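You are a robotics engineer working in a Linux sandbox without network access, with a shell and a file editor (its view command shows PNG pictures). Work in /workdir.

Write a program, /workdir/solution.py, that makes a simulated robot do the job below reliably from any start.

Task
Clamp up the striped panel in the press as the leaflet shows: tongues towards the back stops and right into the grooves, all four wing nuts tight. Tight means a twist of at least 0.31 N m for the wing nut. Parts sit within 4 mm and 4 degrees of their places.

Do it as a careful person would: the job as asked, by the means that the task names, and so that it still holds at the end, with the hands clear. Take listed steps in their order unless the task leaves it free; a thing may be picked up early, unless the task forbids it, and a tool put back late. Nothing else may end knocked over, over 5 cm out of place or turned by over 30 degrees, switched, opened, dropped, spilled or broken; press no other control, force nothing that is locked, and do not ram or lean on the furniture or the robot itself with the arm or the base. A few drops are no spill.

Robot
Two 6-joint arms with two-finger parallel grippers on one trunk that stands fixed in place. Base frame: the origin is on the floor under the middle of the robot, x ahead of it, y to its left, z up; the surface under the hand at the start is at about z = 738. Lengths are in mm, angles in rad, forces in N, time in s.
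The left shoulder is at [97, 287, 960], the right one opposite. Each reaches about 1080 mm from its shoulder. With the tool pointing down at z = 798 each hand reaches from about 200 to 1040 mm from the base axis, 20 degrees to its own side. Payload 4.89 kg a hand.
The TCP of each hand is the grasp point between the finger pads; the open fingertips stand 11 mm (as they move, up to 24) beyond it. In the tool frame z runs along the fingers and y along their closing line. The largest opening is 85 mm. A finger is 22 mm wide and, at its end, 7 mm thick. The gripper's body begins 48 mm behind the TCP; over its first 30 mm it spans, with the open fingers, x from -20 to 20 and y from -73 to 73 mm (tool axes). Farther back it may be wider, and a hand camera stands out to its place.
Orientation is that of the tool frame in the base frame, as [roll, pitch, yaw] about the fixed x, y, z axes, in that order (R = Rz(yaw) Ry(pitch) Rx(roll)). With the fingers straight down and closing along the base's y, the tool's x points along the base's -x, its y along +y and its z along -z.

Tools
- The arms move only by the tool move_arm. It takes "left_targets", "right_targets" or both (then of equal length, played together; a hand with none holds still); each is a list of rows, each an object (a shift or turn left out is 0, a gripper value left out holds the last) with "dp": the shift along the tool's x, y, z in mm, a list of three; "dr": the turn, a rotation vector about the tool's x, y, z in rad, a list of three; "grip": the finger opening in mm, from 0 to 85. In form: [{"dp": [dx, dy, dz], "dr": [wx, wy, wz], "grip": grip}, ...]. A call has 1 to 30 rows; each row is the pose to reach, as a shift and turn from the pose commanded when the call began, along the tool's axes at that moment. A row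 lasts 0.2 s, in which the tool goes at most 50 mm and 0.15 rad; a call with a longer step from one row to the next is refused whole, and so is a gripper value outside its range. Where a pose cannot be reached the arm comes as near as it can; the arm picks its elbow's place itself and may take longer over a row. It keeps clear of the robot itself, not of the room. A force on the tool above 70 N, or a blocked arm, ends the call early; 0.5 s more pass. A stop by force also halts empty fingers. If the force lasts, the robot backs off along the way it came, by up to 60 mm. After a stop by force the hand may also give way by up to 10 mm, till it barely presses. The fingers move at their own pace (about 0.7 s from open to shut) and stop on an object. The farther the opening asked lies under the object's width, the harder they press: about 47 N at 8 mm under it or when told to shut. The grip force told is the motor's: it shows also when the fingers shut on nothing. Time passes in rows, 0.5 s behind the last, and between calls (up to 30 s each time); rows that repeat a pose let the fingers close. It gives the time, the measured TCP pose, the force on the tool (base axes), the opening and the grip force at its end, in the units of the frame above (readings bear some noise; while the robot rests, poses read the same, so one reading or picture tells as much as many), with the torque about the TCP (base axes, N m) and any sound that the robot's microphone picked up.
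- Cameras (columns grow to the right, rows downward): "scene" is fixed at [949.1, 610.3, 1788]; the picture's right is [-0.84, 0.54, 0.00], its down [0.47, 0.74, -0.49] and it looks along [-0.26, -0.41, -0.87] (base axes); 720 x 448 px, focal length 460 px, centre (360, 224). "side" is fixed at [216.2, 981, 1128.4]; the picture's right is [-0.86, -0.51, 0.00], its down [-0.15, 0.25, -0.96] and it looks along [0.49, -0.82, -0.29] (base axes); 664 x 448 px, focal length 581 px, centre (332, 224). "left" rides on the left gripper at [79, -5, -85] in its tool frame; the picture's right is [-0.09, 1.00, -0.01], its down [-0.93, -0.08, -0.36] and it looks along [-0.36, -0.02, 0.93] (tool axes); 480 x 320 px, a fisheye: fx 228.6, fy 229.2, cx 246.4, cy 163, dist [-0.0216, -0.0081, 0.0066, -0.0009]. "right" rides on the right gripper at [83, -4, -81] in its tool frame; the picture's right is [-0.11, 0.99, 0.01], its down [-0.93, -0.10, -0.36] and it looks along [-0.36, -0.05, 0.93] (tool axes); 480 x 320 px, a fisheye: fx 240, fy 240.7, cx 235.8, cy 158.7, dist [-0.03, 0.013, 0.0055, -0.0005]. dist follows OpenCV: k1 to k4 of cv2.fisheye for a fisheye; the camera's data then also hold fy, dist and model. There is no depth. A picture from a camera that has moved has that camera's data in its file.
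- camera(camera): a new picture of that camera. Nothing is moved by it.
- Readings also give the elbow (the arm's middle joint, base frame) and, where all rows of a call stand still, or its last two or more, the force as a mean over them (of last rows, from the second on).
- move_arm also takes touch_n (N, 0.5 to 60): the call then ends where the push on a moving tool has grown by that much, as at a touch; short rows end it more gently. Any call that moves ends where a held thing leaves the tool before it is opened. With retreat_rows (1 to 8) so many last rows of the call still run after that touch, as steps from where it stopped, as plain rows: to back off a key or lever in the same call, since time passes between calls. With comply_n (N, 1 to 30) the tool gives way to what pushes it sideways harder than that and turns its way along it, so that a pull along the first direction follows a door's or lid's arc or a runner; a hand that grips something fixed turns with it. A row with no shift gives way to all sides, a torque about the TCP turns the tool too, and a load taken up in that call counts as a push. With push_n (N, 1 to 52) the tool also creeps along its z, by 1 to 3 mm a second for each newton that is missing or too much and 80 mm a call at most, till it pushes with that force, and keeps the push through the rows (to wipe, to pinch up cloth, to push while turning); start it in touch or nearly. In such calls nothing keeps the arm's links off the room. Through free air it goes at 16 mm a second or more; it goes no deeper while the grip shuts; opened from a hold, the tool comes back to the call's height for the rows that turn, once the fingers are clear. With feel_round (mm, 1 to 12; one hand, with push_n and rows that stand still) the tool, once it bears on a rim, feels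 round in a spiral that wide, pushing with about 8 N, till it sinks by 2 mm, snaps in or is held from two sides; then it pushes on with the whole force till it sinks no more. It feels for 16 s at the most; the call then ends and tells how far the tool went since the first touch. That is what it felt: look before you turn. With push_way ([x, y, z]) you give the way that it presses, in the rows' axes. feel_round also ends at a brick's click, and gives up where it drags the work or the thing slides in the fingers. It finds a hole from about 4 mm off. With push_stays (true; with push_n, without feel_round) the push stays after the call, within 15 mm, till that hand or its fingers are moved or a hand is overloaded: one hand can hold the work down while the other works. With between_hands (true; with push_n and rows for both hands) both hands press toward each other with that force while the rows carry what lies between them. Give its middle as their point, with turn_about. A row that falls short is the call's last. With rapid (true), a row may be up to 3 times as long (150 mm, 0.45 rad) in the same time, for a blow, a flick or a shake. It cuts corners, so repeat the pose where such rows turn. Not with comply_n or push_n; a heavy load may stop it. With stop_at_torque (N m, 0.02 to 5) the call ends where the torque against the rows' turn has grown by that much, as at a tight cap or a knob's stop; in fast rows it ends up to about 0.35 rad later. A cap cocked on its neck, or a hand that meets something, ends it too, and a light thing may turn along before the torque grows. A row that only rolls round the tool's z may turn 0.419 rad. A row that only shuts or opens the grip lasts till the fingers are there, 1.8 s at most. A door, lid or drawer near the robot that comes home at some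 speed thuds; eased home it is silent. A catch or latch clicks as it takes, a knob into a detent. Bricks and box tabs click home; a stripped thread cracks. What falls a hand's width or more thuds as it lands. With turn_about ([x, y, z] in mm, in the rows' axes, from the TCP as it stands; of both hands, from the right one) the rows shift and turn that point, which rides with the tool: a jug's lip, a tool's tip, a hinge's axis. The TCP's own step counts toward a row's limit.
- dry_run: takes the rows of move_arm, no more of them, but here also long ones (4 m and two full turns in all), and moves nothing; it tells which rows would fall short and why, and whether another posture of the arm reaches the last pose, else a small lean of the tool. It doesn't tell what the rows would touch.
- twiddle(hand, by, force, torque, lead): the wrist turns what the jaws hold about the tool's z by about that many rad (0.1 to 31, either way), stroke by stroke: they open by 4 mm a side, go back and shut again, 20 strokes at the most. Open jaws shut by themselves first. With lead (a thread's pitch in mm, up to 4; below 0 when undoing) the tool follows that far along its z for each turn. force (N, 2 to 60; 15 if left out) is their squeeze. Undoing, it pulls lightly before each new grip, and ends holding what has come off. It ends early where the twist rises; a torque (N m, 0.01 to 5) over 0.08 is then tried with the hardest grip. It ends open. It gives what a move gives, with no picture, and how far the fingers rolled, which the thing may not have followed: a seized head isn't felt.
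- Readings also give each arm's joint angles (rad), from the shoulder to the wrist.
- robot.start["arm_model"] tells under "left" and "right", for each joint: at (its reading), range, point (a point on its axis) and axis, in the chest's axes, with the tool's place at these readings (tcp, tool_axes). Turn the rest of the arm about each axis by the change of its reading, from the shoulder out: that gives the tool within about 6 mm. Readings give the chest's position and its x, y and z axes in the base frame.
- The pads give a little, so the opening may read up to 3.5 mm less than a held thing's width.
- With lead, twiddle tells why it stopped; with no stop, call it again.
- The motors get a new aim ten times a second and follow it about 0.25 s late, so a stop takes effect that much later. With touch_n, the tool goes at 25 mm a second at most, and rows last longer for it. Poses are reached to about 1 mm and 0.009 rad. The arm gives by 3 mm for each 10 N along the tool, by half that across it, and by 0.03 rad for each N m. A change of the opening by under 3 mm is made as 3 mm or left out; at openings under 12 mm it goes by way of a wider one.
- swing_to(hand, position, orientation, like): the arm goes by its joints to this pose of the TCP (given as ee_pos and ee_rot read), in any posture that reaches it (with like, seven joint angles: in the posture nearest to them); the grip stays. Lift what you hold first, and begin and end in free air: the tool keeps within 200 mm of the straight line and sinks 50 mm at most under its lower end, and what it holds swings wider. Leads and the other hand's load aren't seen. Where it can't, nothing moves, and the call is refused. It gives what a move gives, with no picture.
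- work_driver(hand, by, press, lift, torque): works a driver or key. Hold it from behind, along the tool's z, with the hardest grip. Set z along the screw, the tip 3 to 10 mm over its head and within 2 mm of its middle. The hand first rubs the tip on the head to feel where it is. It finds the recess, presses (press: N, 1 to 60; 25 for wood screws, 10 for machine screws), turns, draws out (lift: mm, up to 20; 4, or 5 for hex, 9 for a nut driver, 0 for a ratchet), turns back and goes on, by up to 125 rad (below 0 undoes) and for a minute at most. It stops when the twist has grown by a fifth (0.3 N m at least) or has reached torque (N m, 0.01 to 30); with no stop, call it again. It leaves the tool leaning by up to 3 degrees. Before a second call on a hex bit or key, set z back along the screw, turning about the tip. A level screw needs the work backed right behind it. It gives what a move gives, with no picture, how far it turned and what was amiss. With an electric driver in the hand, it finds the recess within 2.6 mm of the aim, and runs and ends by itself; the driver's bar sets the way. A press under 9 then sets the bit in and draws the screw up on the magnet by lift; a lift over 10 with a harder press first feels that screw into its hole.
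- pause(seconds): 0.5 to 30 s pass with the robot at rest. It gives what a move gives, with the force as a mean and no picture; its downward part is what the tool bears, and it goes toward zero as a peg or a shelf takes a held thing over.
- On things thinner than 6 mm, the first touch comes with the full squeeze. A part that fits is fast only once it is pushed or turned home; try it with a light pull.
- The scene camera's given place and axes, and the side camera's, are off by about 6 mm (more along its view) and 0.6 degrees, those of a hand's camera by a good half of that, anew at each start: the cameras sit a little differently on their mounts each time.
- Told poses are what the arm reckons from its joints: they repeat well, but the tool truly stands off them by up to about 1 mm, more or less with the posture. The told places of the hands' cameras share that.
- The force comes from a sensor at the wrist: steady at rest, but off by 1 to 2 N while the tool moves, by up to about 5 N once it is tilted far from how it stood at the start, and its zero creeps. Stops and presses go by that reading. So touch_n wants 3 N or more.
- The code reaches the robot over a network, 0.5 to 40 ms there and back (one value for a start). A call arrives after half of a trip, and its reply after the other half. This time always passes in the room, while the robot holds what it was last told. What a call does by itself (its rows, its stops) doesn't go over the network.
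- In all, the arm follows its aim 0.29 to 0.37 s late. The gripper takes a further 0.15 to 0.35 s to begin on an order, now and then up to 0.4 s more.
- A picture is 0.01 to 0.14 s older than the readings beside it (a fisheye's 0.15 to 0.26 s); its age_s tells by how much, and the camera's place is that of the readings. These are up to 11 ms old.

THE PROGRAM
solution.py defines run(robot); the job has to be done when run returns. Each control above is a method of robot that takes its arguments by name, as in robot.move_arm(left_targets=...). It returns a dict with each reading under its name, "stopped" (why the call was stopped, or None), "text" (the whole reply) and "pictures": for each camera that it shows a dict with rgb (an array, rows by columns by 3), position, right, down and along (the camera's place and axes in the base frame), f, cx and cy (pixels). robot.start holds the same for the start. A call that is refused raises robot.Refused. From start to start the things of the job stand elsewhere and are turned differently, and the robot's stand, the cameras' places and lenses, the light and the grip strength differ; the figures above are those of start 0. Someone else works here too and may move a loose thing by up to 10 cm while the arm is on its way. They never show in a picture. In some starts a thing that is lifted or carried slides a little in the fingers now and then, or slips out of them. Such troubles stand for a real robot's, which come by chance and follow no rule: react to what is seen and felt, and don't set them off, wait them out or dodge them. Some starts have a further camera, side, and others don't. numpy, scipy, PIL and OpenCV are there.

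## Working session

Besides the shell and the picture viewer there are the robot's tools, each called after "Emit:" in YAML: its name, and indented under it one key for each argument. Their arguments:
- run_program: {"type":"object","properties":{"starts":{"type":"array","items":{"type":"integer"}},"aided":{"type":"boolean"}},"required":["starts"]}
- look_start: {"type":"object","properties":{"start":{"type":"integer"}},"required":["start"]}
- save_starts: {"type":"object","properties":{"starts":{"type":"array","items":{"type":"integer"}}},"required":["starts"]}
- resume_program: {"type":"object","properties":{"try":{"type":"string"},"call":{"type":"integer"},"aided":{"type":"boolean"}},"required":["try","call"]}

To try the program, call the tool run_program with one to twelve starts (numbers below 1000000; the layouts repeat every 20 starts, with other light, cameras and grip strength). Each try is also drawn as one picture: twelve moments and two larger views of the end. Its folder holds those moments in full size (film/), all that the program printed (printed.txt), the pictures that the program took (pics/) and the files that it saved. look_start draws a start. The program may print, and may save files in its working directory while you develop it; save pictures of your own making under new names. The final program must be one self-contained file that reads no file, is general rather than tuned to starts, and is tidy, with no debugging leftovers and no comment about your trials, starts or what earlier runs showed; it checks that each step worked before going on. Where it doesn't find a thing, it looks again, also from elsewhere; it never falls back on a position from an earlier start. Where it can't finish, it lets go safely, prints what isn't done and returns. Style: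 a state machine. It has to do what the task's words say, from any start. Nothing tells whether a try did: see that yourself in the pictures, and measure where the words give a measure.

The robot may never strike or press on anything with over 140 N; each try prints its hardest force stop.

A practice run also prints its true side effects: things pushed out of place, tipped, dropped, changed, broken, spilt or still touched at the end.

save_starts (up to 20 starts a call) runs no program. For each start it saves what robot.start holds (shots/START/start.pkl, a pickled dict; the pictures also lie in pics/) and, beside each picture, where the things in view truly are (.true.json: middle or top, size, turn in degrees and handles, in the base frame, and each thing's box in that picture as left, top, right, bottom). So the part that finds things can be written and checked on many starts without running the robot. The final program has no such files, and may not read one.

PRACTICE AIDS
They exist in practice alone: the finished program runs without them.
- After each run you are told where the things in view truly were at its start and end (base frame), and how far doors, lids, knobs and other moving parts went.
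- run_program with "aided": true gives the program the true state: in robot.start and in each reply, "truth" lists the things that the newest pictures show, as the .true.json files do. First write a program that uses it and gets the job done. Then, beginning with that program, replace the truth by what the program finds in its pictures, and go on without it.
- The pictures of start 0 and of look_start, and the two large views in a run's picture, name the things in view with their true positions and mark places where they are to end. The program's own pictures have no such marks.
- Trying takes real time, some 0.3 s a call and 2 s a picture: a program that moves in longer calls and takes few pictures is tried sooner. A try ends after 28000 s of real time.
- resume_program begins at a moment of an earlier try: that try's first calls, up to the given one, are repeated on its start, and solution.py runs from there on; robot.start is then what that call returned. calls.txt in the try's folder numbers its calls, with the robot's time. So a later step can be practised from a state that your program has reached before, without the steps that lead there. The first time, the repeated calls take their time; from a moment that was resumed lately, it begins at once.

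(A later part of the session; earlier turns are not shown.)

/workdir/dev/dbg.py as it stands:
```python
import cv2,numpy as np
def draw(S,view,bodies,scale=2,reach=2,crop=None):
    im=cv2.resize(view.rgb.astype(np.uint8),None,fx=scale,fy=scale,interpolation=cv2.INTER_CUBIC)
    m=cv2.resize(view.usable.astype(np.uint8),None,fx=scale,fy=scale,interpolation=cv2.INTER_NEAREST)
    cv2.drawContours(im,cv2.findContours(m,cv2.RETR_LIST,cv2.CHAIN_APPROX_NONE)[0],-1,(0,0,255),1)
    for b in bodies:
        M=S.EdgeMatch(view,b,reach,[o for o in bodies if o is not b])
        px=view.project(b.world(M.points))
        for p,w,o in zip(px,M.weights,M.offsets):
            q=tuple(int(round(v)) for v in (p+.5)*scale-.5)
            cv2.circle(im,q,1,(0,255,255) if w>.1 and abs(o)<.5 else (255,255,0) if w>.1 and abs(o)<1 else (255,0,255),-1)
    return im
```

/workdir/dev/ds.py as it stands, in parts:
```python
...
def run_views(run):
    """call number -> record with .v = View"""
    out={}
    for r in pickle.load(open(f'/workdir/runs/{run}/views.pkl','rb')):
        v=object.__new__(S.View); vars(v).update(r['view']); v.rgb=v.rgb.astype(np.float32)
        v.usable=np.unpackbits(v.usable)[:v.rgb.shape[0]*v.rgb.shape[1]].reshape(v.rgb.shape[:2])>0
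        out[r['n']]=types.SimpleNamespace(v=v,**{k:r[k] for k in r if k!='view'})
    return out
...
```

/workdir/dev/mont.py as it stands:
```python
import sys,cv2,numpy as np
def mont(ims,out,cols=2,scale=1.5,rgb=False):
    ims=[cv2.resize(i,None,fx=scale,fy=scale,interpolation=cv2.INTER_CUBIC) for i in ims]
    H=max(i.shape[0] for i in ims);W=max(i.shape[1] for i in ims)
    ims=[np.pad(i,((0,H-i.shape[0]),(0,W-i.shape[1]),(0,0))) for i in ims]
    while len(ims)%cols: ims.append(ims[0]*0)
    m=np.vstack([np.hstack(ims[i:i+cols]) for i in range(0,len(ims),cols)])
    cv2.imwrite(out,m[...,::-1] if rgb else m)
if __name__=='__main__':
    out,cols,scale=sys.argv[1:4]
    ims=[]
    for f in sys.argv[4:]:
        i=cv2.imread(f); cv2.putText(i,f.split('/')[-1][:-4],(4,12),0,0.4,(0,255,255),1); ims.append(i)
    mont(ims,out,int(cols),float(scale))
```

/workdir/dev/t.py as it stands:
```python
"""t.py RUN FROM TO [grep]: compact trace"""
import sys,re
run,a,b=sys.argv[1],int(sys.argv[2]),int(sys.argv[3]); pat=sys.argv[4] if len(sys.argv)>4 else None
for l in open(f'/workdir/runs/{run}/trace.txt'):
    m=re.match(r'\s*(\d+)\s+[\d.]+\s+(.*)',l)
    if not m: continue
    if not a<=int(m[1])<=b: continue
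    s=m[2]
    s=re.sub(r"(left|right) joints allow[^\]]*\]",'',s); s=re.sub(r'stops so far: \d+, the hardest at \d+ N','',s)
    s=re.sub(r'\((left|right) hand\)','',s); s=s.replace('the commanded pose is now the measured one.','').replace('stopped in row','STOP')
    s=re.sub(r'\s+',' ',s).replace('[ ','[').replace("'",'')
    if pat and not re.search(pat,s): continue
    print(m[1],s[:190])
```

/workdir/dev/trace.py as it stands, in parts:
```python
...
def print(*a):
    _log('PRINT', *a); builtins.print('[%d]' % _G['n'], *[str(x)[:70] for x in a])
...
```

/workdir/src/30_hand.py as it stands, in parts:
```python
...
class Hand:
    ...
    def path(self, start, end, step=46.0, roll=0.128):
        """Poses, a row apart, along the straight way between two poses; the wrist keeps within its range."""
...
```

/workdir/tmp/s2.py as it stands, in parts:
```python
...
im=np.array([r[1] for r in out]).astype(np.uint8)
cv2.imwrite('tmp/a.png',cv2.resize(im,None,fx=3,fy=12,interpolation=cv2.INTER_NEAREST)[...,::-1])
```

```bash
cd /workdir && git init -q 2>/dev/null; mkdir -p bak && cp -r src bak/src_017; rm -rf .git; python3 dev/t.py 017_start60 590 630 | cut -c1-150;  python3 dev/t.py 017_start60 500 930 'stroke|PRINT' | cut -c1-100
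```

```text
590 . l 3 [-114.25 80.43 111.91] F [-0.2 -1.3 0. ] Tz 0.25 gap 25.3 
591 . l 3 [-114.25 80.43 111.91] F [0. -1.2 -0.6] Tz 0.26 gap 25.3 
592 . l 3 [-114.25 80.43 111.91] F [-0.6 -1. -0.2] Tz 0.26 gap 25.3 
593 . l 3 [-114.25 80.43 111.91] F [-1.1 -0.4 0.5] Tz 0.25 gap 25.3 
594 . l 3 [-114.35 80.33 111.91] F [0.5 -1.4 -0.4] Tz 0.28 gap 25.3 
594 stroke front left adv 0.46 half turns 9.10 twist 0.26
595 . l 1 [-114.35 80.33 111.91] F [0. -1. -0.2] Tz 0.03 gap 57.6 
596 . l 1 [-114.15 80.33 151.81] F [-0.2 -0.8 -0.4] Tz 0.03 gap 57.6 
597 . l 30 [107. 82.55 152.31] F [-0.4 -0.6 0. ] Tz 0.01 gap 57.6 
598 . l 3 [115. 82.14 145.41] F [-0.1 -0.4 0.8] Tz 0.03 gap 57.6 
599 . l 7 {touch_n: 8} [114.4 82.35 111.01] F [-0.1 -0.5 0.1] Tz 0.03 gap 57.6 
600 . l 2 [114.3 82.35 110.91] F [-0.2 -0.5 0. ] Tz 0.02 gap 23.7 
601 . l 2 [114.3 82.35 111.01] F [0.2 -0.8 0.6] Tz 0.01 gap 23.7 
602 . l 30 {stop_at_torque: 0.13333333333333333} [114.6 82.64 111.11] F [0.9 -0.5 0.1] Tz 0.09 gap 24.3 STOP 12 : the torque grew by the amount asked;
603 . l 3 [114.61 82.74 111.11] F [-0.8 0. -0.4] Tz 0.46 gap 25.3 
603 stroke back left adv 0.12 half turns 9.06 twist 0.44
604 . l 1 [114.61 82.74 111.11] F [-0.2 -0.8 -0.3] Tz 0.01 gap 57.6 
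605 . l 1 [114.71 82.84 151.21] F [0.3 -0.6 -0.3] Tz 0.01 gap 57.6 
606 . l 8 [-114.52 82.23 145.41] F [0.2 -1.2 0.4] Tz 0.02 gap 57.6 
607 . l 7 {touch_n: 8} [-114.43 81.73 111.81] F [0. -0.9 0.7] Tz 0.02 gap 57.6 
608 . l 2 [-114.53 81.73 111.81] F [0. -0.8 0.6] Tz 0.04 gap 23.7 
609 . l 2 [-114.43 81.73 111.91] F [0.5 -0.3 0.5] Tz 0.03 gap 23.7 
610 . l 30 {stop_at_torque: 0.13333333333333333} [-114.84 81.23 111.91] F [-0.4 -0.7 0.5] Tz 0.02 gap 23.7 STOP 9 : the torque grew by the amount aske
611 . l 4 [-114.94 81.14 111.71] F [0.2 -1.3 -0.5] Tz 0.3 gap 24.8 
612 . l 3 [-114.94 81.14 111.71] F [0.6 -0.7 -0.2] Tz 0.31 gap 24.8 
613 . l 3 [-114.94 81.14 111.71] F [0.3 -1.1 -0.3] Tz 0.32 gap 24.8 
614 . l 3 [-114.94 81.14 111.61] F [0.2 -0.5 -0.6] Tz 0.33 gap 25.3 
615 . l 3 [-114.94 81.04 111.61] F [0.3 -1.2 0.1] Tz 0.36 gap 25.3 
616 . l 3 [-114.94 81.04 111.61] F [-0.4 -0.4 0.4] Tz 0.36 gap 25.3 
617 . l 3 [-115.04 81.04 111.61] F [0.1 -0.3 0.1] Tz 0.4 gap 25.3 
618 . l 3 [-115.04 81.04 111.61] F [-0.3 -1.1 0.1] Tz 0.4 gap 25.3 
619 . l 3 [-115.04 81.04 111.61] F [-0.8 -0.2 0.3] Tz 0.38 gap 25.3 
620 . l 3 [-115.04 81.04 111.61] F [-0.3 -0.8 0.4] Tz 0.42 gap 25.3 
621 . l 3 [-115.04 81.04 111.51] F [-0.1 -1. -0.1] Tz 0.46 gap 25.6 
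622 . l 3 [-115.04 81.04 111.51] F [0.2 -1.1 -0.2] Tz 0.44 gap 25.6 
623 . l 3 [-115.04 81.04 111.51] F [-0.7 -1.6 0.1] Tz 0.44 gap 25.6 
624 . l 3 [-115.14 81.04 111.51] F [-0.2 -1.7 -0.4] Tz 0.45 gap 25.6 
625 . l 3 [-115.14 81.04 111.51] F [-0.5 -0.2 0.1] Tz 0.48 gap 25.6 
626 . l 3 [-115.14 81.04 111.51] F [-0.7 -0.1 0.7] Tz 0.48 gap 25.6 
627 . l 3 [-115.14 81.14 111.51] F [0. -0.5 0.1] Tz 0.5 gap 25.3 
628 . l 3 [-115.14 81.14 111.71] F [-0.6 -1.2 0. ] Tz 0.02 gap 24.3 STOP 3 : the held thing left the tool; the commanded pose is now the measured one
628 PRINT Trouble: the left arm was stopped: STOP 3 : the held thing left the tool; 
628 STATE recover
629 . l 1 [-115.14 81.14 111.71] F [-0.3 -0.9 0.1] Tz 0.03 gap 57.3 
630 . l 1 [-115.34 81.14 151.61] F [-0.3 -1.2 -0.4] Tz 0.0 gap 57.3 
630 STATE find_bearings
504 stroke front right adv 3.14 half turns 3.29 twist 0.00
510 stroke front right adv 3.14 half turns 4.29 twist 0.00
516 stroke front right adv 3.14 half turns 5.29 twist 0.00
522 stroke front right adv 3.14 half turns 6.29 twist 0.00
528 stroke front right adv 2.23 half turns 7.00 twist 0.00
537 stroke back left adv 3.14 half turns 8.00 twist 0.00
544 stroke front left adv 1.85 half turns 7.59 twist 0.00
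551 stroke front left adv 3.14 half turns 8.59 twist 0.00
560 stroke back left adv 3.14 half turns 9.00 twist 0.00
567 stroke front left adv 1.13 half turns 8.95 twist 0.12
574 stroke back left adv 0.07 half turns 9.02 twist 0.12
594 stroke front left adv 0.46 half turns 9.10 twist 0.26
603 stroke back left adv 0.12 half turns 9.06 twist 0.44
628 PRINT Trouble: the left arm was stopped: STOP 3 : the held thing left the tool; 
652 PRINT Trouble: the wings of the front left nut stand across the fingers.
677 stroke front left adv -0.27 half turns 9.10 twist 0.34
685 stroke back left adv 0.01 half turns 9.06 twist 0.64
693 stroke front left adv -0.20 half turns 9.10 twist 0.58
701 stroke back left adv 0.05 half turns 9.08 twist 0.90
710 stroke back right adv 3.14 half turns 8.00 twist 0.00
719 stroke front right adv 3.14 half turns 8.00 twist 0.00
728 stroke back right adv 3.15 half turns 9.00 twist 0.00
737 stroke front right adv 3.13 half turns 9.00 twist 0.00
745 stroke front right adv 0.13 half turns 9.04 twist 0.12
753 stroke back right adv 0.09 half turns 9.03 twist 0.12
771 stroke front right adv 0.42 half turns 9.17 twist 0.26
779 stroke back right adv 0.07 half turns 9.05 twist 0.50
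802 PRINT Trouble: the right arm was stopped: STOP 2 : the held thing left the tool; 
825 PRINT Trouble: the right arm was stopped: STOP 2 : the held thing left the tool; 
851 stroke front right adv 0.67 half turns 9.38 twist 0.42
859 stroke back right adv 0.01 half turns 9.05 twist 0.50
870 PRINT Trouble: the right arm was stopped: STOP 3 : the held thing left the tool; 
896 stroke front right adv 0.35 half turns 9.49 twist 0.58
904 stroke back right adv 0.02 half turns 9.06 twist 0.64
912 stroke front right adv 0.06 half turns 9.51 twist 0.55
920 stroke back right adv 0.04 half turns 9.07 twist 0.82
923 PRINT The panel is clamped up.
```

```bash
cd /workdir && cat > dev/strokes.py <<'E'
import sys,re,glob
for f in sorted(glob.glob(f'/workdir/runs/{sys.argv[1]}*/trace.txt')):
    o=[];on=False
    for l in open(f):
        if 'STATE tighten' in l: on=True; o.append('|')
        m=re.search(r'stroke (\w)\w+ (\w)\w+ adv (\S+) half turns (\S+) twist (\S+)',l)
        if m and (float(m[5])>0): o.append(f'{m[1]}{m[2]} {m[4]}:{m[5][1:] if m[5][0]=="0" else m[5]}')
        if on and 'Trouble' in l: o.append('X')
    print(f.split('/')[-2][9:],' '.join(o))
E
python3 dev/strokes.py 017; python3 dev/t.py 017_start60 565 589 | cut -c1-110
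```

```text
60 | fl 8.95:.12 bl 9.02:.12 fl 9.10:.26 bl 9.06:.44 X | X | fl 9.10:.34 bl 9.06:.64 fl 9.10:.58 bl 9.08:.90 | fr 9.04:.12 br 9.03:.12 fr 9.17:.26 br 9.05:.50 X | X | fr 9.38:.42 br 9.05:.50 X | fr 9.49:.58 br 9.06:.64 fr 9.51:.55 br 9.07:.82
61 | bl 10.60:.12 fl 11.02:.12 fl 11.06:.36 bl 10.71:.27 fl 11.07:.54 X | fl 11.08:.65 X | fl 11.08:.68 bl 10.88:.55 fl 11.10:.82 bl 10.95:.57 fl 11.11:.85 bl 11.00:.61 fl 11.12:.86 bl 11.01:.64 | br 10.81:.12 fr 11.00:.12 fr 11.03:.58 br 10.90:.26 X | fr 11.08:.67 br 10.92:.30 fr 11.09:.78 br 11.09:.56 fr 11.10:.89 br 11.16:.68 fr 11.11:.89 br 11.18:.65
62 
63 | fl 12.36:.12 bl 12.08:.12 fl 12.43:.26 bl 12.11:.30 fl 12.57:.56 bl 12.14:.58 fl 12.58:.52 X | fl 12.60:.55 bl 12.18:.68 fl 12.61:.66 bl 12.19:.91 | br 12.24:.12 fr 12.16:.12 fr 12.26:.27 br 12.26:.42 fr 12.43:.59 br 12.27:.74 fr 12.44:.60 br 12.29:.81
64 | fl 10.07:.12 bl 10.17:.12 fl 10.31:.26 bl 10.19:.57 X | X | fl 10.56:.46 bl 10.19:.46 fl 10.72:.63 bl 10.21:.65 fl 10.73:.62 bl 10.21:.74 | br 10.12:.12 fr 10.19:.12 fr 10.50:.30 br 10.14:.56 fr 10.82:.52 br 10.15:.67 fr 10.84:.65 br 10.16:.63
65 | fl 9.83:.12 bl 9.17:.12 fl 9.86:.32 bl 9.30:.27 fl 9.88:.60 bl 9.52:.52 fl 9.90:.96 X | fl 9.90:.69 bl 9.62:.64 fl 9.91:.93 bl 9.64:.68 | X | br 9.24:.12 fr 9.45:.12 fr 9.56:.26 br 9.27:.55 fr 9.66:.54 br 9.29:.71 fr 9.68:.53 br 9.30:.76
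66 | fl 9.07:.12 bl 9.07:.12 fl 9.40:.28 bl 9.08:.47 fl 9.67:.53 bl 9.10:.76 fl 9.70:.58 bl 9.11:.75 | fr 9.26:.12 br 9.02:.12 fr 9.49:.27 br 9.11:.57 fr 9.72:.52 br 9.16:.80 fr 9.74:.57 br 9.17:.83
67 | bl 12.70:.12 fl 12.65:.12 fl 12.86:.26 bl 12.73:.46 X | fl 13.09:.44 bl 12.75:.76 fl 13.14:.53 bl 12.76:.87 fl 13.16:.53 bl 12.78:.91 | fr 12.78:.12 br 12.45:.12 fr 12.81:.53 br 12.65:.26 fr 12.82:.79 br 12.78:.52 fr 12.84:.95 br 12.80:.56
68 | bl 11.76:.12 fl 11.55:.12 fl 11.79:.26 bl 11.79:.37 X | X | fl 12.05:.28 bl 11.79:.47 fl 12.23:.52 bl 11.81:.92 fl 12.24:.56 bl 11.81:.84 | fr 11.69:.12 br 11.53:.12 fr 11.72:.39 br 11.65:.26 fr 11.74:.73 br 11.77:.54 fr 11.81:.79 br 11.79:.54 fr 11.81:.80 br 11.81:.56
69 | fl 9.92:.12 bl 10.03:.12 fl 10.10:.27 bl 10.07:.54 X | X | X | fl 10.10:.56 bl 10.07:.53 | br 9.99:.12 fr 10.03:.12 fr 10.06:.62 br 10.02:.32 fr 10.08:.66 br 10.08:.54 fr 10.09:.79 br 10.11:.55
565 . l 2 [-114.44 81.03 112.71] F [-0.3 -0.2 0.3] Tz 0.02 gap 24.0 
566 . l 2 [-114.44 80.93 112.71] F [0.2 -0.6 -0.1] Tz 0.02 gap 24.0 
567 . l 30 {stop_at_torque: 0.15333333333333332} [-114.44 81.23 112.41] F [0.4 -0.4 0. ] Tz 0.02 gap 24.0 STOP
567 stroke front left adv 1.13 half turns 8.95 twist 0.12
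568 . l 1 [-114.44 81.23 112.41] F [0.3 -0.6 0.2] Tz 0.02 gap 57.9 
569 . l 1 [-114.54 81.13 152.11] F [0.5 -0.3 -0.5] Tz 0.0 gap 57.9 
570 . l 30 [114.68 81.04 145.91] F [-0.1 -0.7 -0.2] Tz 0.03 gap 57.9 
571 . l 7 {touch_n: 8} [114.69 81.24 111.61] F [-0.3 -0.5 0.9] Tz 0.01 gap 57.9 
572 . l 2 [114.59 81.24 111.61] F [-0.3 -0.5 0.9] Tz 0.02 gap 24.0 
573 . l 2 [114.58 81.14 111.71] F [-0.2 -0.4 0.2] Tz 0.02 gap 24.0 
574 . l 30 {stop_at_torque: 0.15333333333333332} [114.99 81.74 111.61] F [-0.2 -0.6 0.4] Tz 0.03 gap 24.0 STOP
574 stroke back left adv 0.07 half turns 9.02 twist 0.12
575 . l 1 [115.09 81.84 111.31] F [-0.1 -0.6 0.1] Tz 0.03 gap 57.9 
576 . l 1 [115.09 81.74 151.71] F [0. -0.6 -0.3] Tz 0.0 gap 57.9 
577 . l 19 [-114.76 79.63 145.41] F [0.3 -0.3 0.4] Tz 0.02 gap 57.9 
578 . l 7 {touch_n: 8} [-114.26 79.73 111.91] F [0.2 -0.7 0.4] Tz 0.02 gap 57.9 
579 . l 2 [-114.16 79.73 111.91] F [0.2 -0.7 0.4] Tz 0.02 gap 24.0 
580 . l 2 [-114.16 79.63 112.01] F [-0.1 0. 0.6] Tz 0.02 gap 24.0 
581 . l 30 {stop_at_torque: 0.13333333333333333} [-114.04 80.62 112.01] F [0.4 -0.6 0.4] Tz 0.04 gap 24.0 STOP
582 . l 3 [-114.04 80.72 112.01] F [0.1 -0.9 0.3] Tz 0.19 gap 24.8 
583 . l 3 [-114.04 80.72 111.91] F [0. -1. 0.1] Tz 0.2 gap 24.8 
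584 . l 3 [-114.14 80.63 111.91] F [-0.1 -0.8 0.2] Tz 0.22 gap 24.8 
585 . l 3 [-114.14 80.63 111.91] F [0.7 -1.5 -0.3] Tz 0.23 gap 24.8 
586 . l 3 [-114.14 80.63 111.91] F [0.2 -1.1 0. ] Tz 0.24 gap 24.8 
587 . l 3 [-114.14 80.53 111.91] F [0. -0.6 1. ] Tz 0.25 gap 24.8 
588 . l 3 [-114.14 80.53 111.91] F [-0.3 -0.6 0. ] Tz 0.25 gap 24.8 
589 . l 3 [-114.14 80.53 111.91] F [0.4 -1. -0.5] Tz 0.24 gap 25.3 
```

```bash
cd /workdir && grep -ho "sound[^.]*\|heard[^.]*" runs/017*/trace.txt | sort | uniq -c | head; for s in 60 61 62 63 64 65 66 67 68 69; do python3 dev/t.py 017_start$s 0 2000 'sight_load' | python3 -c "
import sys,re
for l in sys.stdin:
    v=[float(x) for x in re.findall(r'-?\d+\.\d*',l.split('slid')[1])]
    if 'False' in l or abs(v[0])>2.2 or abs(v[2])>3 or max(map(abs,v[3:]))>(80 if 'nut' in l else 20): print($s,l.strip()[:120])"; done; python3 dev/t.py 017_start62 143 153 | cut -c1-130; python3 dev/t.py 017_start62 308 340 | grep -v "gap 8[45]" | cut -c1-190; python3 dev/t.py 017_start66 147 157 | cut -c1-130
```

```text
60 469 sight_load nut True [2.89 0.13 28.55] slid [1.79 0.27 0.33] mrad [-0. 107. -0.]
60 481 sight_load nut True [1.15 -0.07 28.83] slid [-1.7 0.18 0.26] mrad [2. -115. -1.]
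61 205 sight_load pine True [-107.75 -2.61 23.63] slid [2.93 -0.18 -1.97] mrad [-3. 6. -5.]
61 246 sight_load bar True [-44.74 -0.07 30.44] slid [-0.21 -0.07 3.05] mrad [-1. 7. -3.]
61 262 sight_load bar True [-44.15 0.33 31.99] slid [0.27 0.33 4.42] mrad [1. 20. -0.]
61 279 sight_load nut True [-3.28 0.14 30.08] slid [-4.13 0.14 4.53] mrad [-1. -91. -1.]
62 146 sight_load pine True [-53.51 -2.54 27.19] slid [-3.54 0.14 1.05] mrad [-1. -3. 3.]
62 239 sight_load pine True [105.01 2.43 25.8 ] slid [-2.55 -0.24 1.34] mrad [1. 1. 3.]
62 298 sight_load bar True [-48.16 0.29 35.88] slid [0.59 0.29 8.03] mrad [0. 92. -2.]
63 193 sight_load pine True [-46.49 -2.24 30.74] slid [0.78 0.4 5.3 ] mrad [-5. 71. 1.]
63 219 sight_load bar True [-47.93 0.63 32.34] slid [-0.08 0.63 3.05] mrad [3. 16. 3.]
63 382 sight_load nut True [-4.73 0.25 27.72] slid [-1.81 -0.4 0.39] mrad [0. -109. -3.]
64 141 sight_load pine True [-42.81 -1.86 30.4 ] slid [0.71 0.54 4.64] mrad [-3. 62. 1.]
64 259 sight_load bar True [-43.21 -0.09 30.14] slid [0.67 -0.09 3.08] mrad [-0. 44. 3.]
64 348 sight_load nut True [3.28 -0.32 28.33] slid [2.4 0.19 -1.16] mrad [6. 19. -3.]
64 372 sight_load nut True [9. -1.2 23.92] slid [4.63 -0.44 -3.48] mrad [2. 21. 0.]
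64 378 sight_load nut True [5.71 -1.68 28.25] slid [-3.29 -0.48 4.33] mrad [1. 27. 2.]
64 384 sight_load nut False [5.71 -1.68 28.25] slid [0. 0. 0.] mrad [0. 0. 0.]
64 389 sight_load nut False [5.71 -1.68 28.25] slid [0. 0. 0.] mrad [0. 0. 0.]
64 453 sight_load nut True [4.23 -0.39 26.28] slid [2.6 -0.62 -3.15] mrad [1. -49. -2.]
64 637 sight_load nut True [0.09 0.04 35.96] slid [-5.39 0.04 6.24] mrad [1. -41. 1.]
66 91 sight_load pine True [-37.03 0.29 26.86] slid [6.07 0.29 0.68] mrad [1. -1. -1.]
66 211 sight_load walnut True [-44.45 -2.29 28.09] slid [0.5 0.06 3.19] mrad [0. 3. 2.]
66 267 sight_load bar True [-39.77 0.22 34.85] slid [0.7 0.23 3.11] mrad [1. 34. 3.]
66 303 sight_load nut True [-6.06 -0.05 34.37] slid [-6.88 -0.05 6.85] mrad [1. -100. 0.]
66 321 sight_load nut True [-1.99 0.3 28.12] slid [-2.26 0.3 1.85] mrad [-1. -19. 1.]
66 333 sight_load nut True [-2.19 -0.19 26.81] slid [-0.55 -0.08 -1.44] mrad [-1. -94. 2.]
66 405 sight_load nut True [-2. -0.1 33.33] slid [0.52 0.18 1.44] mrad [-4. 124. 3.]
66 470 sight_load nut True [-3.65 -0.13 31.43] slid [-2.23 0.06 -0.79] mrad [2. -150. -1.]
66 557 sight_load nut True [-2.77 -0.03 30.39] slid [-1.81 -0.24 -0.43] mrad [-0. -111. -1.]
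68 115 sight_load walnut True [-44.11 3. 30.18] slid [0.02 0.6 3.32] mrad [-4. -1. -1.]
68 165 sight_load walnut True [-43.44 -1.62 29.41] slid [0.93 0.78 3.32] mrad [2. 21. -4.]
68 191 sight_load pine True [-43.42 -2.39 30.22] slid [0.68 0. 4.58] mrad [-5. 67. 3.]
68 387 sight_load nut True [-0.53 0.04 28.86] slid [1.33 -0.04 0.1 ] mrad [1. 115. -0.]
68 393 sight_load nut True [-1.32 -0.03 28.55] slid [-0.79 -0.07 -0.31] mrad [-2. -118. 2.]
68 458 sight_load nut True [1.22 0.01 28.29] slid [2.06 -0.26 0.45] mrad [-1. 129. -0.]
69 170 sight_load walnut True [-46.02 2.65 29.16] slid [0.28 0.15 3.46] mrad [5. 19. 0.]
69 275 sight_load nut True [-0.88 0.07 28.97] slid [-0.59 -0.31 -1.33] mrad [1. -84. -2.]
69 454 sight_load nut True [-4.04 -0.51 32.83] slid [-1.72 -0.34 0.4 ] mrad [4. -84. -4.]
69 545 sight_load nut True [1.58 -0.01 31.29] slid [1.06 0.13 0.66] mrad [2. 100. -3.]
143 . l 2 [-43.1 270.53 26.05] F [-1.3 0.5 3.1] Tz 0.07 gap 39.7 
144 . l 3 [-43.61 270.91 85.55] F [0.2 0.3 -1.4] Tz 0.0 gap 39.7 
145 . l 19 [-16.87 46. 93.45] F [0.8 -0.5 -1. ] Tz 0.01 gap 39.7 
146 best_fit [-19.26 -7.51 66.26] -92.0 sup 0.80 moved [3.3 0.13 -0.98]
146 sight_load pine True [-53.51 -2.54 27.19] slid [-3.54 0.14 1.05] mrad [-1. -3. 3.]
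147 . l 3 [-16.88 49.31 82.85] F [0.4 0.3 -1. ] Tz 0.02 gap 39.7 
148 . l 13 {touch_n: 5} [-16.79 49.51 79.15] F [0.3 -0.5 0. ] Tz 0.04 gap 39.7 STOP 5 : the force on the tool changed by as much a
148 lower 12.95
148 PRINT Trouble: the stave does not lie on the rails.
148 STATE recover
149 . l 4 {touch_n: 12} [-16.59 49.72 91.45] F [0.3 -0.4 -2.1] Tz 0.02 gap 39.7 
150 . l 13 {touch_n: 25} [-16.48 49.42 154.45] F [0.4 0.9 -1.4] Tz 0.02 gap 39.7 
151 . l 30 [-227.63 -53.59 58.85] F [1. -0.2 -1.6] Tz 0.02 gap 39.7 
152 . l 1 [-227.73 -53.6 59.35] F [0.9 0.4 -1.1] Tz 0.01 gap 39.7 
153 best_fit [-225.35 -2.11 32.23] 87.8 sup 0.77 moved [-1.84 0.03 0.18]
153 sight_load pine True [-51.54 -2.5 27.01] slid [1.97 0.03 -0.18] mrad [2. -1. -1.]
308 . l 8 {touch_n: 8} [-80.22 -309.92 27.05] F [0.8 0.2 0.2] Tz 0.04 gap 57.3 
309 . l 2 [-80.21 -310.02 27.25] F [0.9 0. 0.3] Tz 0.04 gap 57.3 
310 best_fit [-80.31 -310.19 0. ] 162.2 sup 0.86 moved [-0.15 0.01 0. ]
311 . l 2 [-80.21 -310.02 27.45] F [1.1 0.2 0.2] Tz 0.03 gap 45.1 
312 . l 3 [-80.11 -310.01 86.75] F [0.8 0.1 -0.7] Tz 0.01 gap 21.8 STOP 3 : the held thing left the tool; the commanded pose is now the measured one
312 PRINT Trouble: the left arm was stopped: STOP 3 : the held thing left the tool; 
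312 STATE recover
313 . l 4 {touch_n: 12} [-80.31 -310.12 99.25] F [1.2 0. -0.5] Tz 0.0 gap 0.0 
313 PRINT Trouble: the nut slipped out of the fingers.
313 STATE recover
314 . l 4 {touch_n: 12} [-80.41 -310.02 110.75] F [0.8 0.3 -0.1] Tz -0.01 gap 0.0 
315 . l 9 {touch_n: 25} [-80.71 -310.13 155.35] F [1. 0.7 -0.4] Tz -0.01 gap 0.0 
315 STATE find_bearings
332 survey nut [91.36 -429.87 0. ] 3.0; nut [49.5 -341.27 0. ] 156.0; nut [-29.36 -375.29 0. ] 114.0; nut [-152.51 -287.02 0. ] 165.0
332 STATE start_nut
332 best_grasp nut left [0. 0. 27.63] [0. 0. -1.] play 12.0 room 4.0
335 best_fit [-155.09 -291.48 0. ] -112.7 sup 0.71 moved [-0.47 -0.41 0. ]
336 . l 1 [-152.76 -286.93 115.25] F [-0.4 -0.5 0.6] Tz 0.03 gap 57.9 
337 . l 18 [-155.51 -291.33 58.05] F [0.5 -0.2 0. ] Tz 0.03 gap 57.9 
338 best_fit [-147.01 -288.82 0. ] 160.8 sup 0.48 moved [-0.62 -0.08 0. ]
338 PRINT Trouble: the nut is no longer where it was.
338 STATE recover
339 . l 4 {touch_n: 12} [-154.89 -291.8 69.65] F [1.4 0.6 -0.3] Tz 0.0 gap 57.9 
340 . l 18 {touch_n: 25} [-155.41 -291.42 155.35] F [1.1 0.5 -0.2] Tz 0.01 gap 57.9 
340 STATE find_bearings
147 . l 1 [-17.66 -43.52 94.28] F [-1. -1.2 0.2] Tz -0.04 gap 43.2 
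147 STATE push_home
148 . l 5 [-53.34 0.32 98.48] F [-0.8 -0.9 -0.3] Tz -0.01 gap 0.0 
149 . l 8 {touch_n: 6} [-53.24 0.31 58.18] F [-0.6 -0.3 0.3] Tz 0.01 gap 0.0 
150 . l 5 {touch_n: 15} [-30.34 0.3 58.98] F [-0.4 -0.2 0. ] Tz -0.01 gap 0.0 
151 . l 16 {touch_n: 22} [-22.02 0.36 58.48] F [-1.3 -0.8 -0.7] Tz 0.0 gap 0.0 STOP 14 : the force on the tool changed by as much 
152 . l 1 [-29.68 0.6 58.28] F [-0.7 -0.8 -0.2] Tz -0.03 gap 0.0 
153 . l 6 [5.62 -19.57 150.28] F [-0.6 -1.1 -0.6] Tz -0.01 gap 84.8 
154 best_fit [5. -1.53 33.73] -80.7 sup 1.00 moved [1.03 -0.46 0. ]
154 sight_stave [2.03 0.47]
155 . l 17 [-32.42 -108.9 98.88] F [-0.6 -0.7 0.3] Tz 0.0 gap 0.0 
156 . l 13 {touch_n: 6} [-17.82 -121.22 82.78] F [-0.9 -1. 0. ] Tz -0.02 gap 0.0 left hand out of reach, approached as far as the 
156 PRINT Trouble: the fingers met something beside the stave.
156 STATE recover
157 . l 4 {touch_n: 12} [-18.61 -120.48 94.28] F [-0.7 -0.8 -0.3] Tz -0.01 gap 0.0 
```

```bash
cd /workdir && python3 dev/t.py 017_start64 345 390 | grep -v best_fit| cut -c1-110; python3 dev/t.py 017_start64 566 576 | cut -c1-110; python3 dev/t.py 017_start69 503 508 | cut -c1-110; cat > tmp/a.py <<'E'
import sys; sys.path.insert(0,'dev')
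from ds import *
ims=[]
for run,ns in (('017_start62',(335,338)),('017_start64',(348,372,384,568,571,574)),('017_start66',(303,)),('017_start61',(279,)),('017_start69',(504,507))):
    V=run_views(run)
    for n in ns:
        n=min(V,key=lambda k:abs(k-n)); im=V[n].v.rgb.astype(np.uint8)[70:270,140:340].copy(); cv2.putText(im,f'{run[-2:]}:{n}',(2,10),0,.35,(255,255,0)); ims.append(im)
mont(ims,'tmp/a.png',4,1.9,True)
E
python3 tmp/a.py
```

```text
345 . r 6 [-105.71 76.87 111.86] F [-2.3 -0.6 3. ] Tz 0.02 gap 40.5 
346 . r 6 {touch_n: 4} [-105.73 76.77 118.46] F [0.3 0.4 -0.3] Tz 0.01 gap 40.5 
347 . r 9 [-104.27 77.23 126.56] F [0.6 0. 0.1] Tz -0.01 gap 40.5 
348 sight_load nut True [3.28 -0.32 28.33] slid [2.4 0.19 -1.16] mrad [6. 19. -3.]
349 . r 3 [-102.38 78.19 113.46] F [0.5 -0.2 0.3] Tz 0.01 gap 40.5 
350 . r 6 {touch_n: 4} [-102.5 78.12 111.66] F [0.8 0. 0.6] Tz 0.01 gap 40.5 STOP 4 : the force on the tool ch
350 lower 2.06
351 . r 6 [-102.07 75.74 111.56] F [0.4 0.1 -0.2] Tz 0.01 gap 40.5 
352 . r 6 {touch_n: 4} [-101.66 75.74 118.06] F [0.8 0. -0.1] Tz 0.0 gap 40.5 
353 . r 9 [-103.96 78.9 125.26] F [0.9 -0.2 -0.1] Tz 0.0 gap 40.5 
354 sight_load nut True [4.88 -0.68 26.95] slid [1.6 -0.35 -1.38] mrad [5. 40. -2.]
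355 . r 3 [-104.42 79.12 111.86] F [0.6 0.4 0.2] Tz 0.02 gap 40.5 
356 . r 6 {touch_n: 4} [-103.64 79.34 111.66] F [0.1 0.4 1.1] Tz 0.01 gap 40.5 STOP 3 : the force on the tool 
356 lower 3.24
357 . r 6 [-103.52 77.76 111.36] F [0.6 0.2 0.1] Tz 0.01 gap 40.5 
358 . r 6 {touch_n: 4} [-102.79 77.37 118.26] F [0.7 -0.3 -0.6] Tz 0.0 gap 40.5 
359 . r 9 [-105.31 79.65 124.06] F [1. -0.1 0. ] Tz 0.0 gap 40.5 
360 sight_load nut True [5.09 -0.44 26.18] slid [0.21 0.24 -0.77] mrad [5. 6. -2.]
361 . r 3 [-105.29 79.75 111.36] F [0.7 -0.5 1.3] Tz 0.01 gap 40.5 
362 . r 6 {touch_n: 4} [-105.39 79.78 111.26] F [0.8 -0.5 0.8] Tz 0.01 gap 40.5 STOP 3 : the force on the tool
362 lower 3.59
363 . r 6 [-104.93 77.5 111.26] F [0.7 0.3 0.8] Tz 0.01 gap 40.5 
364 . r 6 {touch_n: 4} [-104.93 77.5 117.66] F [0.7 -0.1 -0.1] Tz -0.01 gap 40.5 
365 . r 9 [-105.12 77.13 123.56] F [0.5 -0.2 0.2] Tz 0.01 gap 40.5 
366 sight_load nut True [4.37 -0.76 27.4 ] slid [-0.73 -0.32 1.22] mrad [4. 5. -4.]
367 . r 3 [-105.85 77.11 113.16] F [0.8 0.2 0.2] Tz 0.03 gap 40.5 
368 . r 7 {touch_n: 4} [-105.95 77.55 111.26] F [0.4 0. 0.7] Tz 0.02 gap 40.5 STOP 4 : the force on the tool c
368 lower 2.38
369 . r 6 [-105.85 76.28 111.46] F [2.3 1.8 2.1] Tz 0.02 gap 40.5 
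370 . r 6 {touch_n: 4} [-105.88 75.77 117.56] F [0.5 -0.2 -0.9] Tz 0.01 gap 40.5 
371 . r 9 [-105.68 76.55 124.96] F [0.4 0.1 0. ] Tz 0.01 gap 40.0 
372 sight_load nut True [9. -1.2 23.92] slid [4.63 -0.44 -3.48] mrad [2. 21. 0.]
373 . r 3 [-102.84 78.83 111.56] F [-0.6 -1.1 5.7] Tz 0.02 gap 40.0 
374 . r 7 {touch_n: 4} [-102.43 79.24 110.66] F [0.9 -0.1 1. ] Tz 0.01 gap 39.6 STOP 4 : the force on the tool
374 lower 4.85
375 . r 7 [-101.29 75.14 111.06] F [1. 0.4 0.3] Tz 0.0 gap 39.6 
376 . r 6 {touch_n: 4} [-100.93 74.94 117.46] F [0.6 0.3 -0.6] Tz 0.0 gap 39.6 
377 . r 9 [-99.57 78.31 122.06] F [1. 0. -0.2] Tz 0.01 gap 39.6 
378 sight_load nut True [5.71 -1.68 28.25] slid [-3.29 -0.48 4.33] mrad [1. 27. 2.]
379 . r 2 [-103.57 75.92 114.56] F [0.5 -0.1 -0.3] Tz 0.03 gap 39.6 
380 . r 7 {touch_n: 4} [-103.69 75.84 111.46] F [0.5 -0.1 1. ] Tz 0.03 gap 39.6 STOP 5 : the force on the tool
380 lower 1.46
381 . r 7 [-102.92 74.82 111.36] F [0.7 -0.3 0.3] Tz 0.0 gap 39.6 
382 . r 6 {touch_n: 4} [-102.58 74.94 118.26] F [0.3 -0.6 -0.1] Tz 0.0 gap 39.6 
383 . r 9 [-102.06 79.04 125.96] F [0.6 -0.5 0.2] Tz 0.0 gap 39.6 
384 sight_load nut False [5.71 -1.68 28.25] slid [0. 0. 0.] mrad [0. 0. 0.]
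385 . r 3 [-102.16 79.07 114.16] F [0.3 -0.2 0.4] Tz 0.02 gap 39.6 
385 PRINT Trouble: the nut has shifted in the fingers.
385 STATE recover
386 . r 4 {touch_n: 12} [-102.31 78.9 125.76] F [0.1 0. 0.2] Tz 0.0 gap 39.6 
387 . r 6 {touch_n: 25} [-102.31 78.9 155.46] F [0.8 0.4 -0.5] Tz 0.01 gap 39.6 
388 . r 11 [-221.84 1.03 60.16] F [0.8 -0.4 0.1] Tz 0.01 gap 39.6 
389 sight_load nut False [5.71 -1.68 28.25] slid [0. 0. 0.] mrad [0. 0. 0.]
390 . r 3 [-222.01 0.76 48.46] F [0.8 -0.2 0.3] Tz 0.02 gap 39.6 
566 . r 16 [183.55 -297.49 114.66] F [2.2 -1.2 -0.9] Tz 0.0 gap 85.1 
567 best_fit [194.15 -302.43 -0.5 ] 167.6 sup 0.85 moved [-1.08 0.37 0. ]
568 . r 1 [183.45 -297.46 114.76] F [2.3 -1.1 -0.6] Tz 0.0 gap 30.8 
569 . r 7 [184.35 -297.59 57.96] F [1.8 -1.4 -1. ] Tz 0.02 gap 30.8 
570 best_fit [193.82 -302.22 -0.5 ] 167.1 sup 0.84 moved [0.4 -0.04 0. ]
571 . r 8 {touch_n: 8} [184.25 -297.15 28.36] F [1.6 -0.6 -0.6] Tz -0.02 gap 30.4 
572 . r 2 [184.23 -297.25 28.26] F [1.6 -0.4 -0.3] Tz -0.02 gap 30.4 
573 best_fit [192.39 -301.86 -0.5 ] 167.1 sup 0.80 moved [1.5 0.34 0. ]
574 . r 2 [184.71 -296.96 32.36] F [1.4 -0.6 5.6] Tz -0.04 gap 3.9 
575 . r 1 [184.64 -296.83 32.36] F [1.9 -1. -1. ] Tz 0.0 gap 29.9 
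575 PRINT Trouble: the nut has another width than it seemed to have.
575 STATE recover
576 . r 4 {touch_n: 12} [184.03 -297.61 40.36] F [2.4 -0.9 -1.3] Tz -0.02 gap 29.9 
503 . r 2 [248.87 -232.65 116.14] F [0.6 0.3 -0.2] Tz 0.0 gap 85.1 
504 best_fit [250.91 -233.5 -0.3 ] 9.6 sup 0.95 moved [-0.51 -0.52 0. ]
505 . r 1 [248.87 -232.65 116.14] F [0.4 0.5 0. ] Tz 0.0 gap 54.4 
506 . r 7 [251.39 -232.78 58.54] F [0.2 0.2 0.3] Tz 0.0 gap 54.4 
507 best_fit [251.35 -233.53 -0.3 ] 8.3 sup 0.29 moved [0.42 -0.13 0. ]
507 PRINT Trouble: the nut is no longer where it was.
507 STATE recover
508 . r 4 {touch_n: 12} [250.99 -232.8 70.24] F [0.2 -0.2 0.1] Tz -0.01 gap 54.4 
```

View /workdir/tmp/a.png

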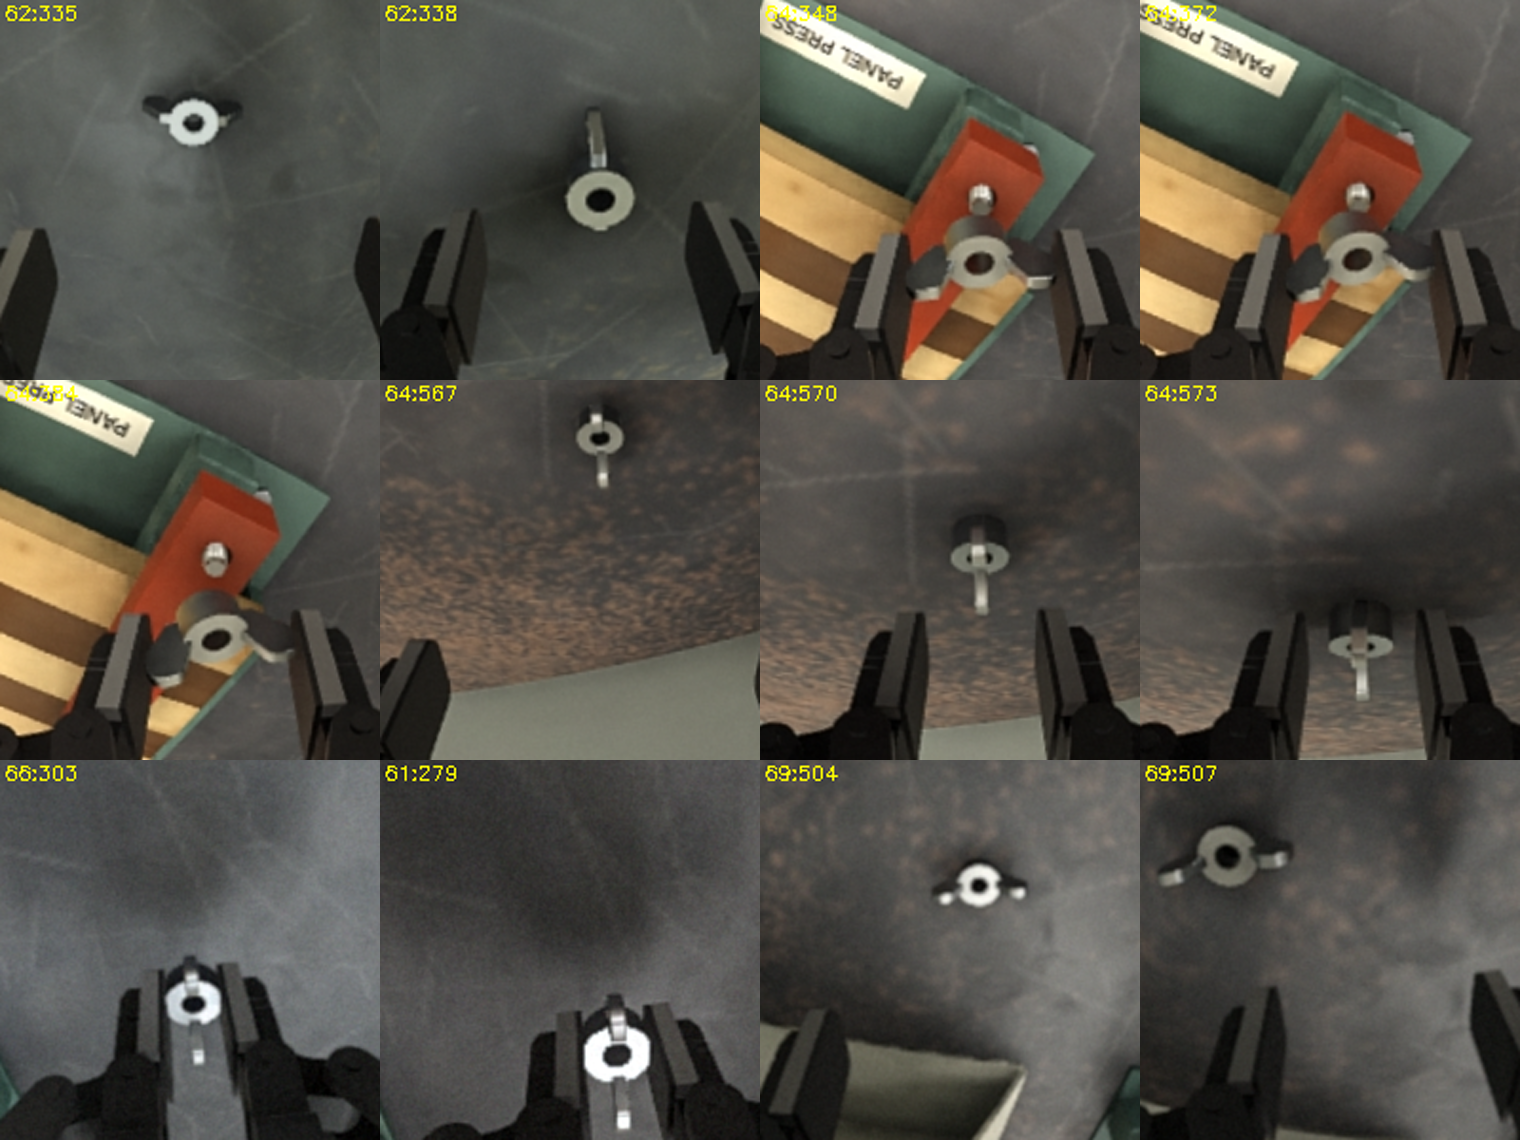

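```bash
cd /workdir && cat > dev/tries.py <<'E'
import sys,re,glob
for f in sorted(glob.glob(f'/workdir/runs/{sys.argv[1]}*/trace.txt')):
    o=[];st=None
    for l in open(f):
        if m:=re.search(r'STATE (\w+)',l):
            st=m[1]
            if st in('lay_bar','start_nut'): o.append('|'+st[-3])
        if st in('lay_bar','start_nut'):
            if m:=re.search(r'sight_load \w+ \w+ \[\s*(\S+)',l): x=float(m[1])
            if m:=re.search(r'\. (\w) \d+ .*?\[\s*(\S+)\s+(\S+)\s+([\d.]+)',l): h,px=m[1],float(m[2])
            if m:=re.search(r'lower (\S+)',l): o.append('aside' if px<-150 else f'{h}{float(m[1]):.1f}'+(f'(x{x:.1f})' if st=='start_nut' else ''))
    print(f.split('/')[-2][9:],' '.join(o))
E
python3 dev/tries.py 017; grep -h "sight_stave" runs/017*/trace.txt | sed 's/.*\[//;s/\]//' | python3 -c "
import numpy as np,sys
a=np.loadtxt(sys.stdin); print(np.percentile(a,[0,10,50,90,100],axis=0).T)"
```

```text
60 |b l-1.4 |b l-1.2 |n r-2.7(x-0.4) |n r-2.4(x-1.1) |n r-0.9(x-2.3) r-2.3(x-2.5) r-2.9(x-3.2) |n r-2.5(x-0.7) r-0.9(x-0.1) r-0.9(x1.0) r-0.5(x1.1) r-1.0(x2.9) r-0.7(x2.9) r-2.9(x1.1)
61 |b l-2.6 |b l-3.2 |n aside |n l-1.1(x-0.6) l-2.8(x-1.6) l-2.2(x-1.1) l-3.2(x-1.8) l-2.9(x-1.8) l-3.9(x-3.0) l-3.0(x-2.0) l-2.8(x-2.1) l-2.2(x-1.0) l-2.3(x-1.4) l-1.7(x-0.7) l-2.7(x-1.5) l-3.0(x-1.2) |n r0.7(x2.3) |n r-0.1(x1.3) |n r1.3(x1.5)
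62 |b l-1.9 |b l-1.9 |n |n |n |n |n
63 |b l-2.0 |b l-1.6 |n r-1.2(x-0.7) |n r0.5(x-3.1) r-0.9(x-2.1) |n r2.3(x-2.9) r-0.1(x-4.7) |n r0.1(x0.3) r-0.1(x0.5)
64 |b r-1.1 |b aside |b r-0.8 |n l-1.1(x-0.6) |n r1.1(x0.8) r1.0(x0.9) r2.1(x3.3) r3.2(x4.9) r3.6(x5.1) r2.4(x4.4) r4.8(x9.0) r1.5(x5.7) |n r-1.0(x-1.1) r0.1(x-0.3) r-0.1(x1.4) r0.5(x1.2) r-0.0(x1.6) r3.0(x4.2) r1.3(x4.7) |n r-2.2(x3.0) |n |n |n aside |n r-1.3(x-0.7)
65 |b l-2.2 |b r-1.9 |n r-0.7(x3.0) |n r-2.0(x0.8) |n r-0.8(x-0.9) |n r-0.7(x-0.8)
66 |b r26.3 r18.2 r-2.6 |b r-1.5 |n aside |n l-1.3(x-2.0) l-1.4(x-1.6) l-1.2(x-2.2) |n r-0.8(x-2.5) r-0.1(x-2.5) r-3.1(x-2.0) |n r-0.8(x-1.4) r-0.6(x-3.6) r-2.3(x-4.6) |n aside |n r-1.3(x-1.0) r-0.9(x-2.8)
67 |b r-1.8 |b aside |b r-1.8 |n r-0.2(x0.2) |n r-0.1(x0.8) r-0.3(x0.6) |n r-0.2(x-0.6) |n r0.4(x0.7)
68 |b r-0.6 |b l-1.4 |n l-0.6(x-0.3) |n r2.5(x0.6) r0.9(x0.9) r-0.8(x2.4) |n r1.6(x-1.9) r1.2(x-0.5) r-0.8(x-1.3) |n r1.8(x-0.8) r-0.8(x1.2)
69 |b r-2.2 |b l27.6 l-2.4 |n r-0.8(x-0.3) r0.1(x-0.9) r-1.0(x-1.9) r-1.9(x-1.7) r-1.1(x-1.2) r-0.2(x-0.9) r-0.3(x-0.8) r-0.8(x-1.7) r-0.6(x-2.3) r-1.5(x-1.4) |n r-2.1(x0.2) |n r-0.5(x-1.9) r-1.1(x-2.3) r-2.5(x-4.0) |n |n r0.4(x0.5) r-1.3(x1.6)
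[[-1.57  -0.574  0.71   1.632  5.05 ]
 [ 0.07   0.134  0.34   0.672  1.16 ]]
```

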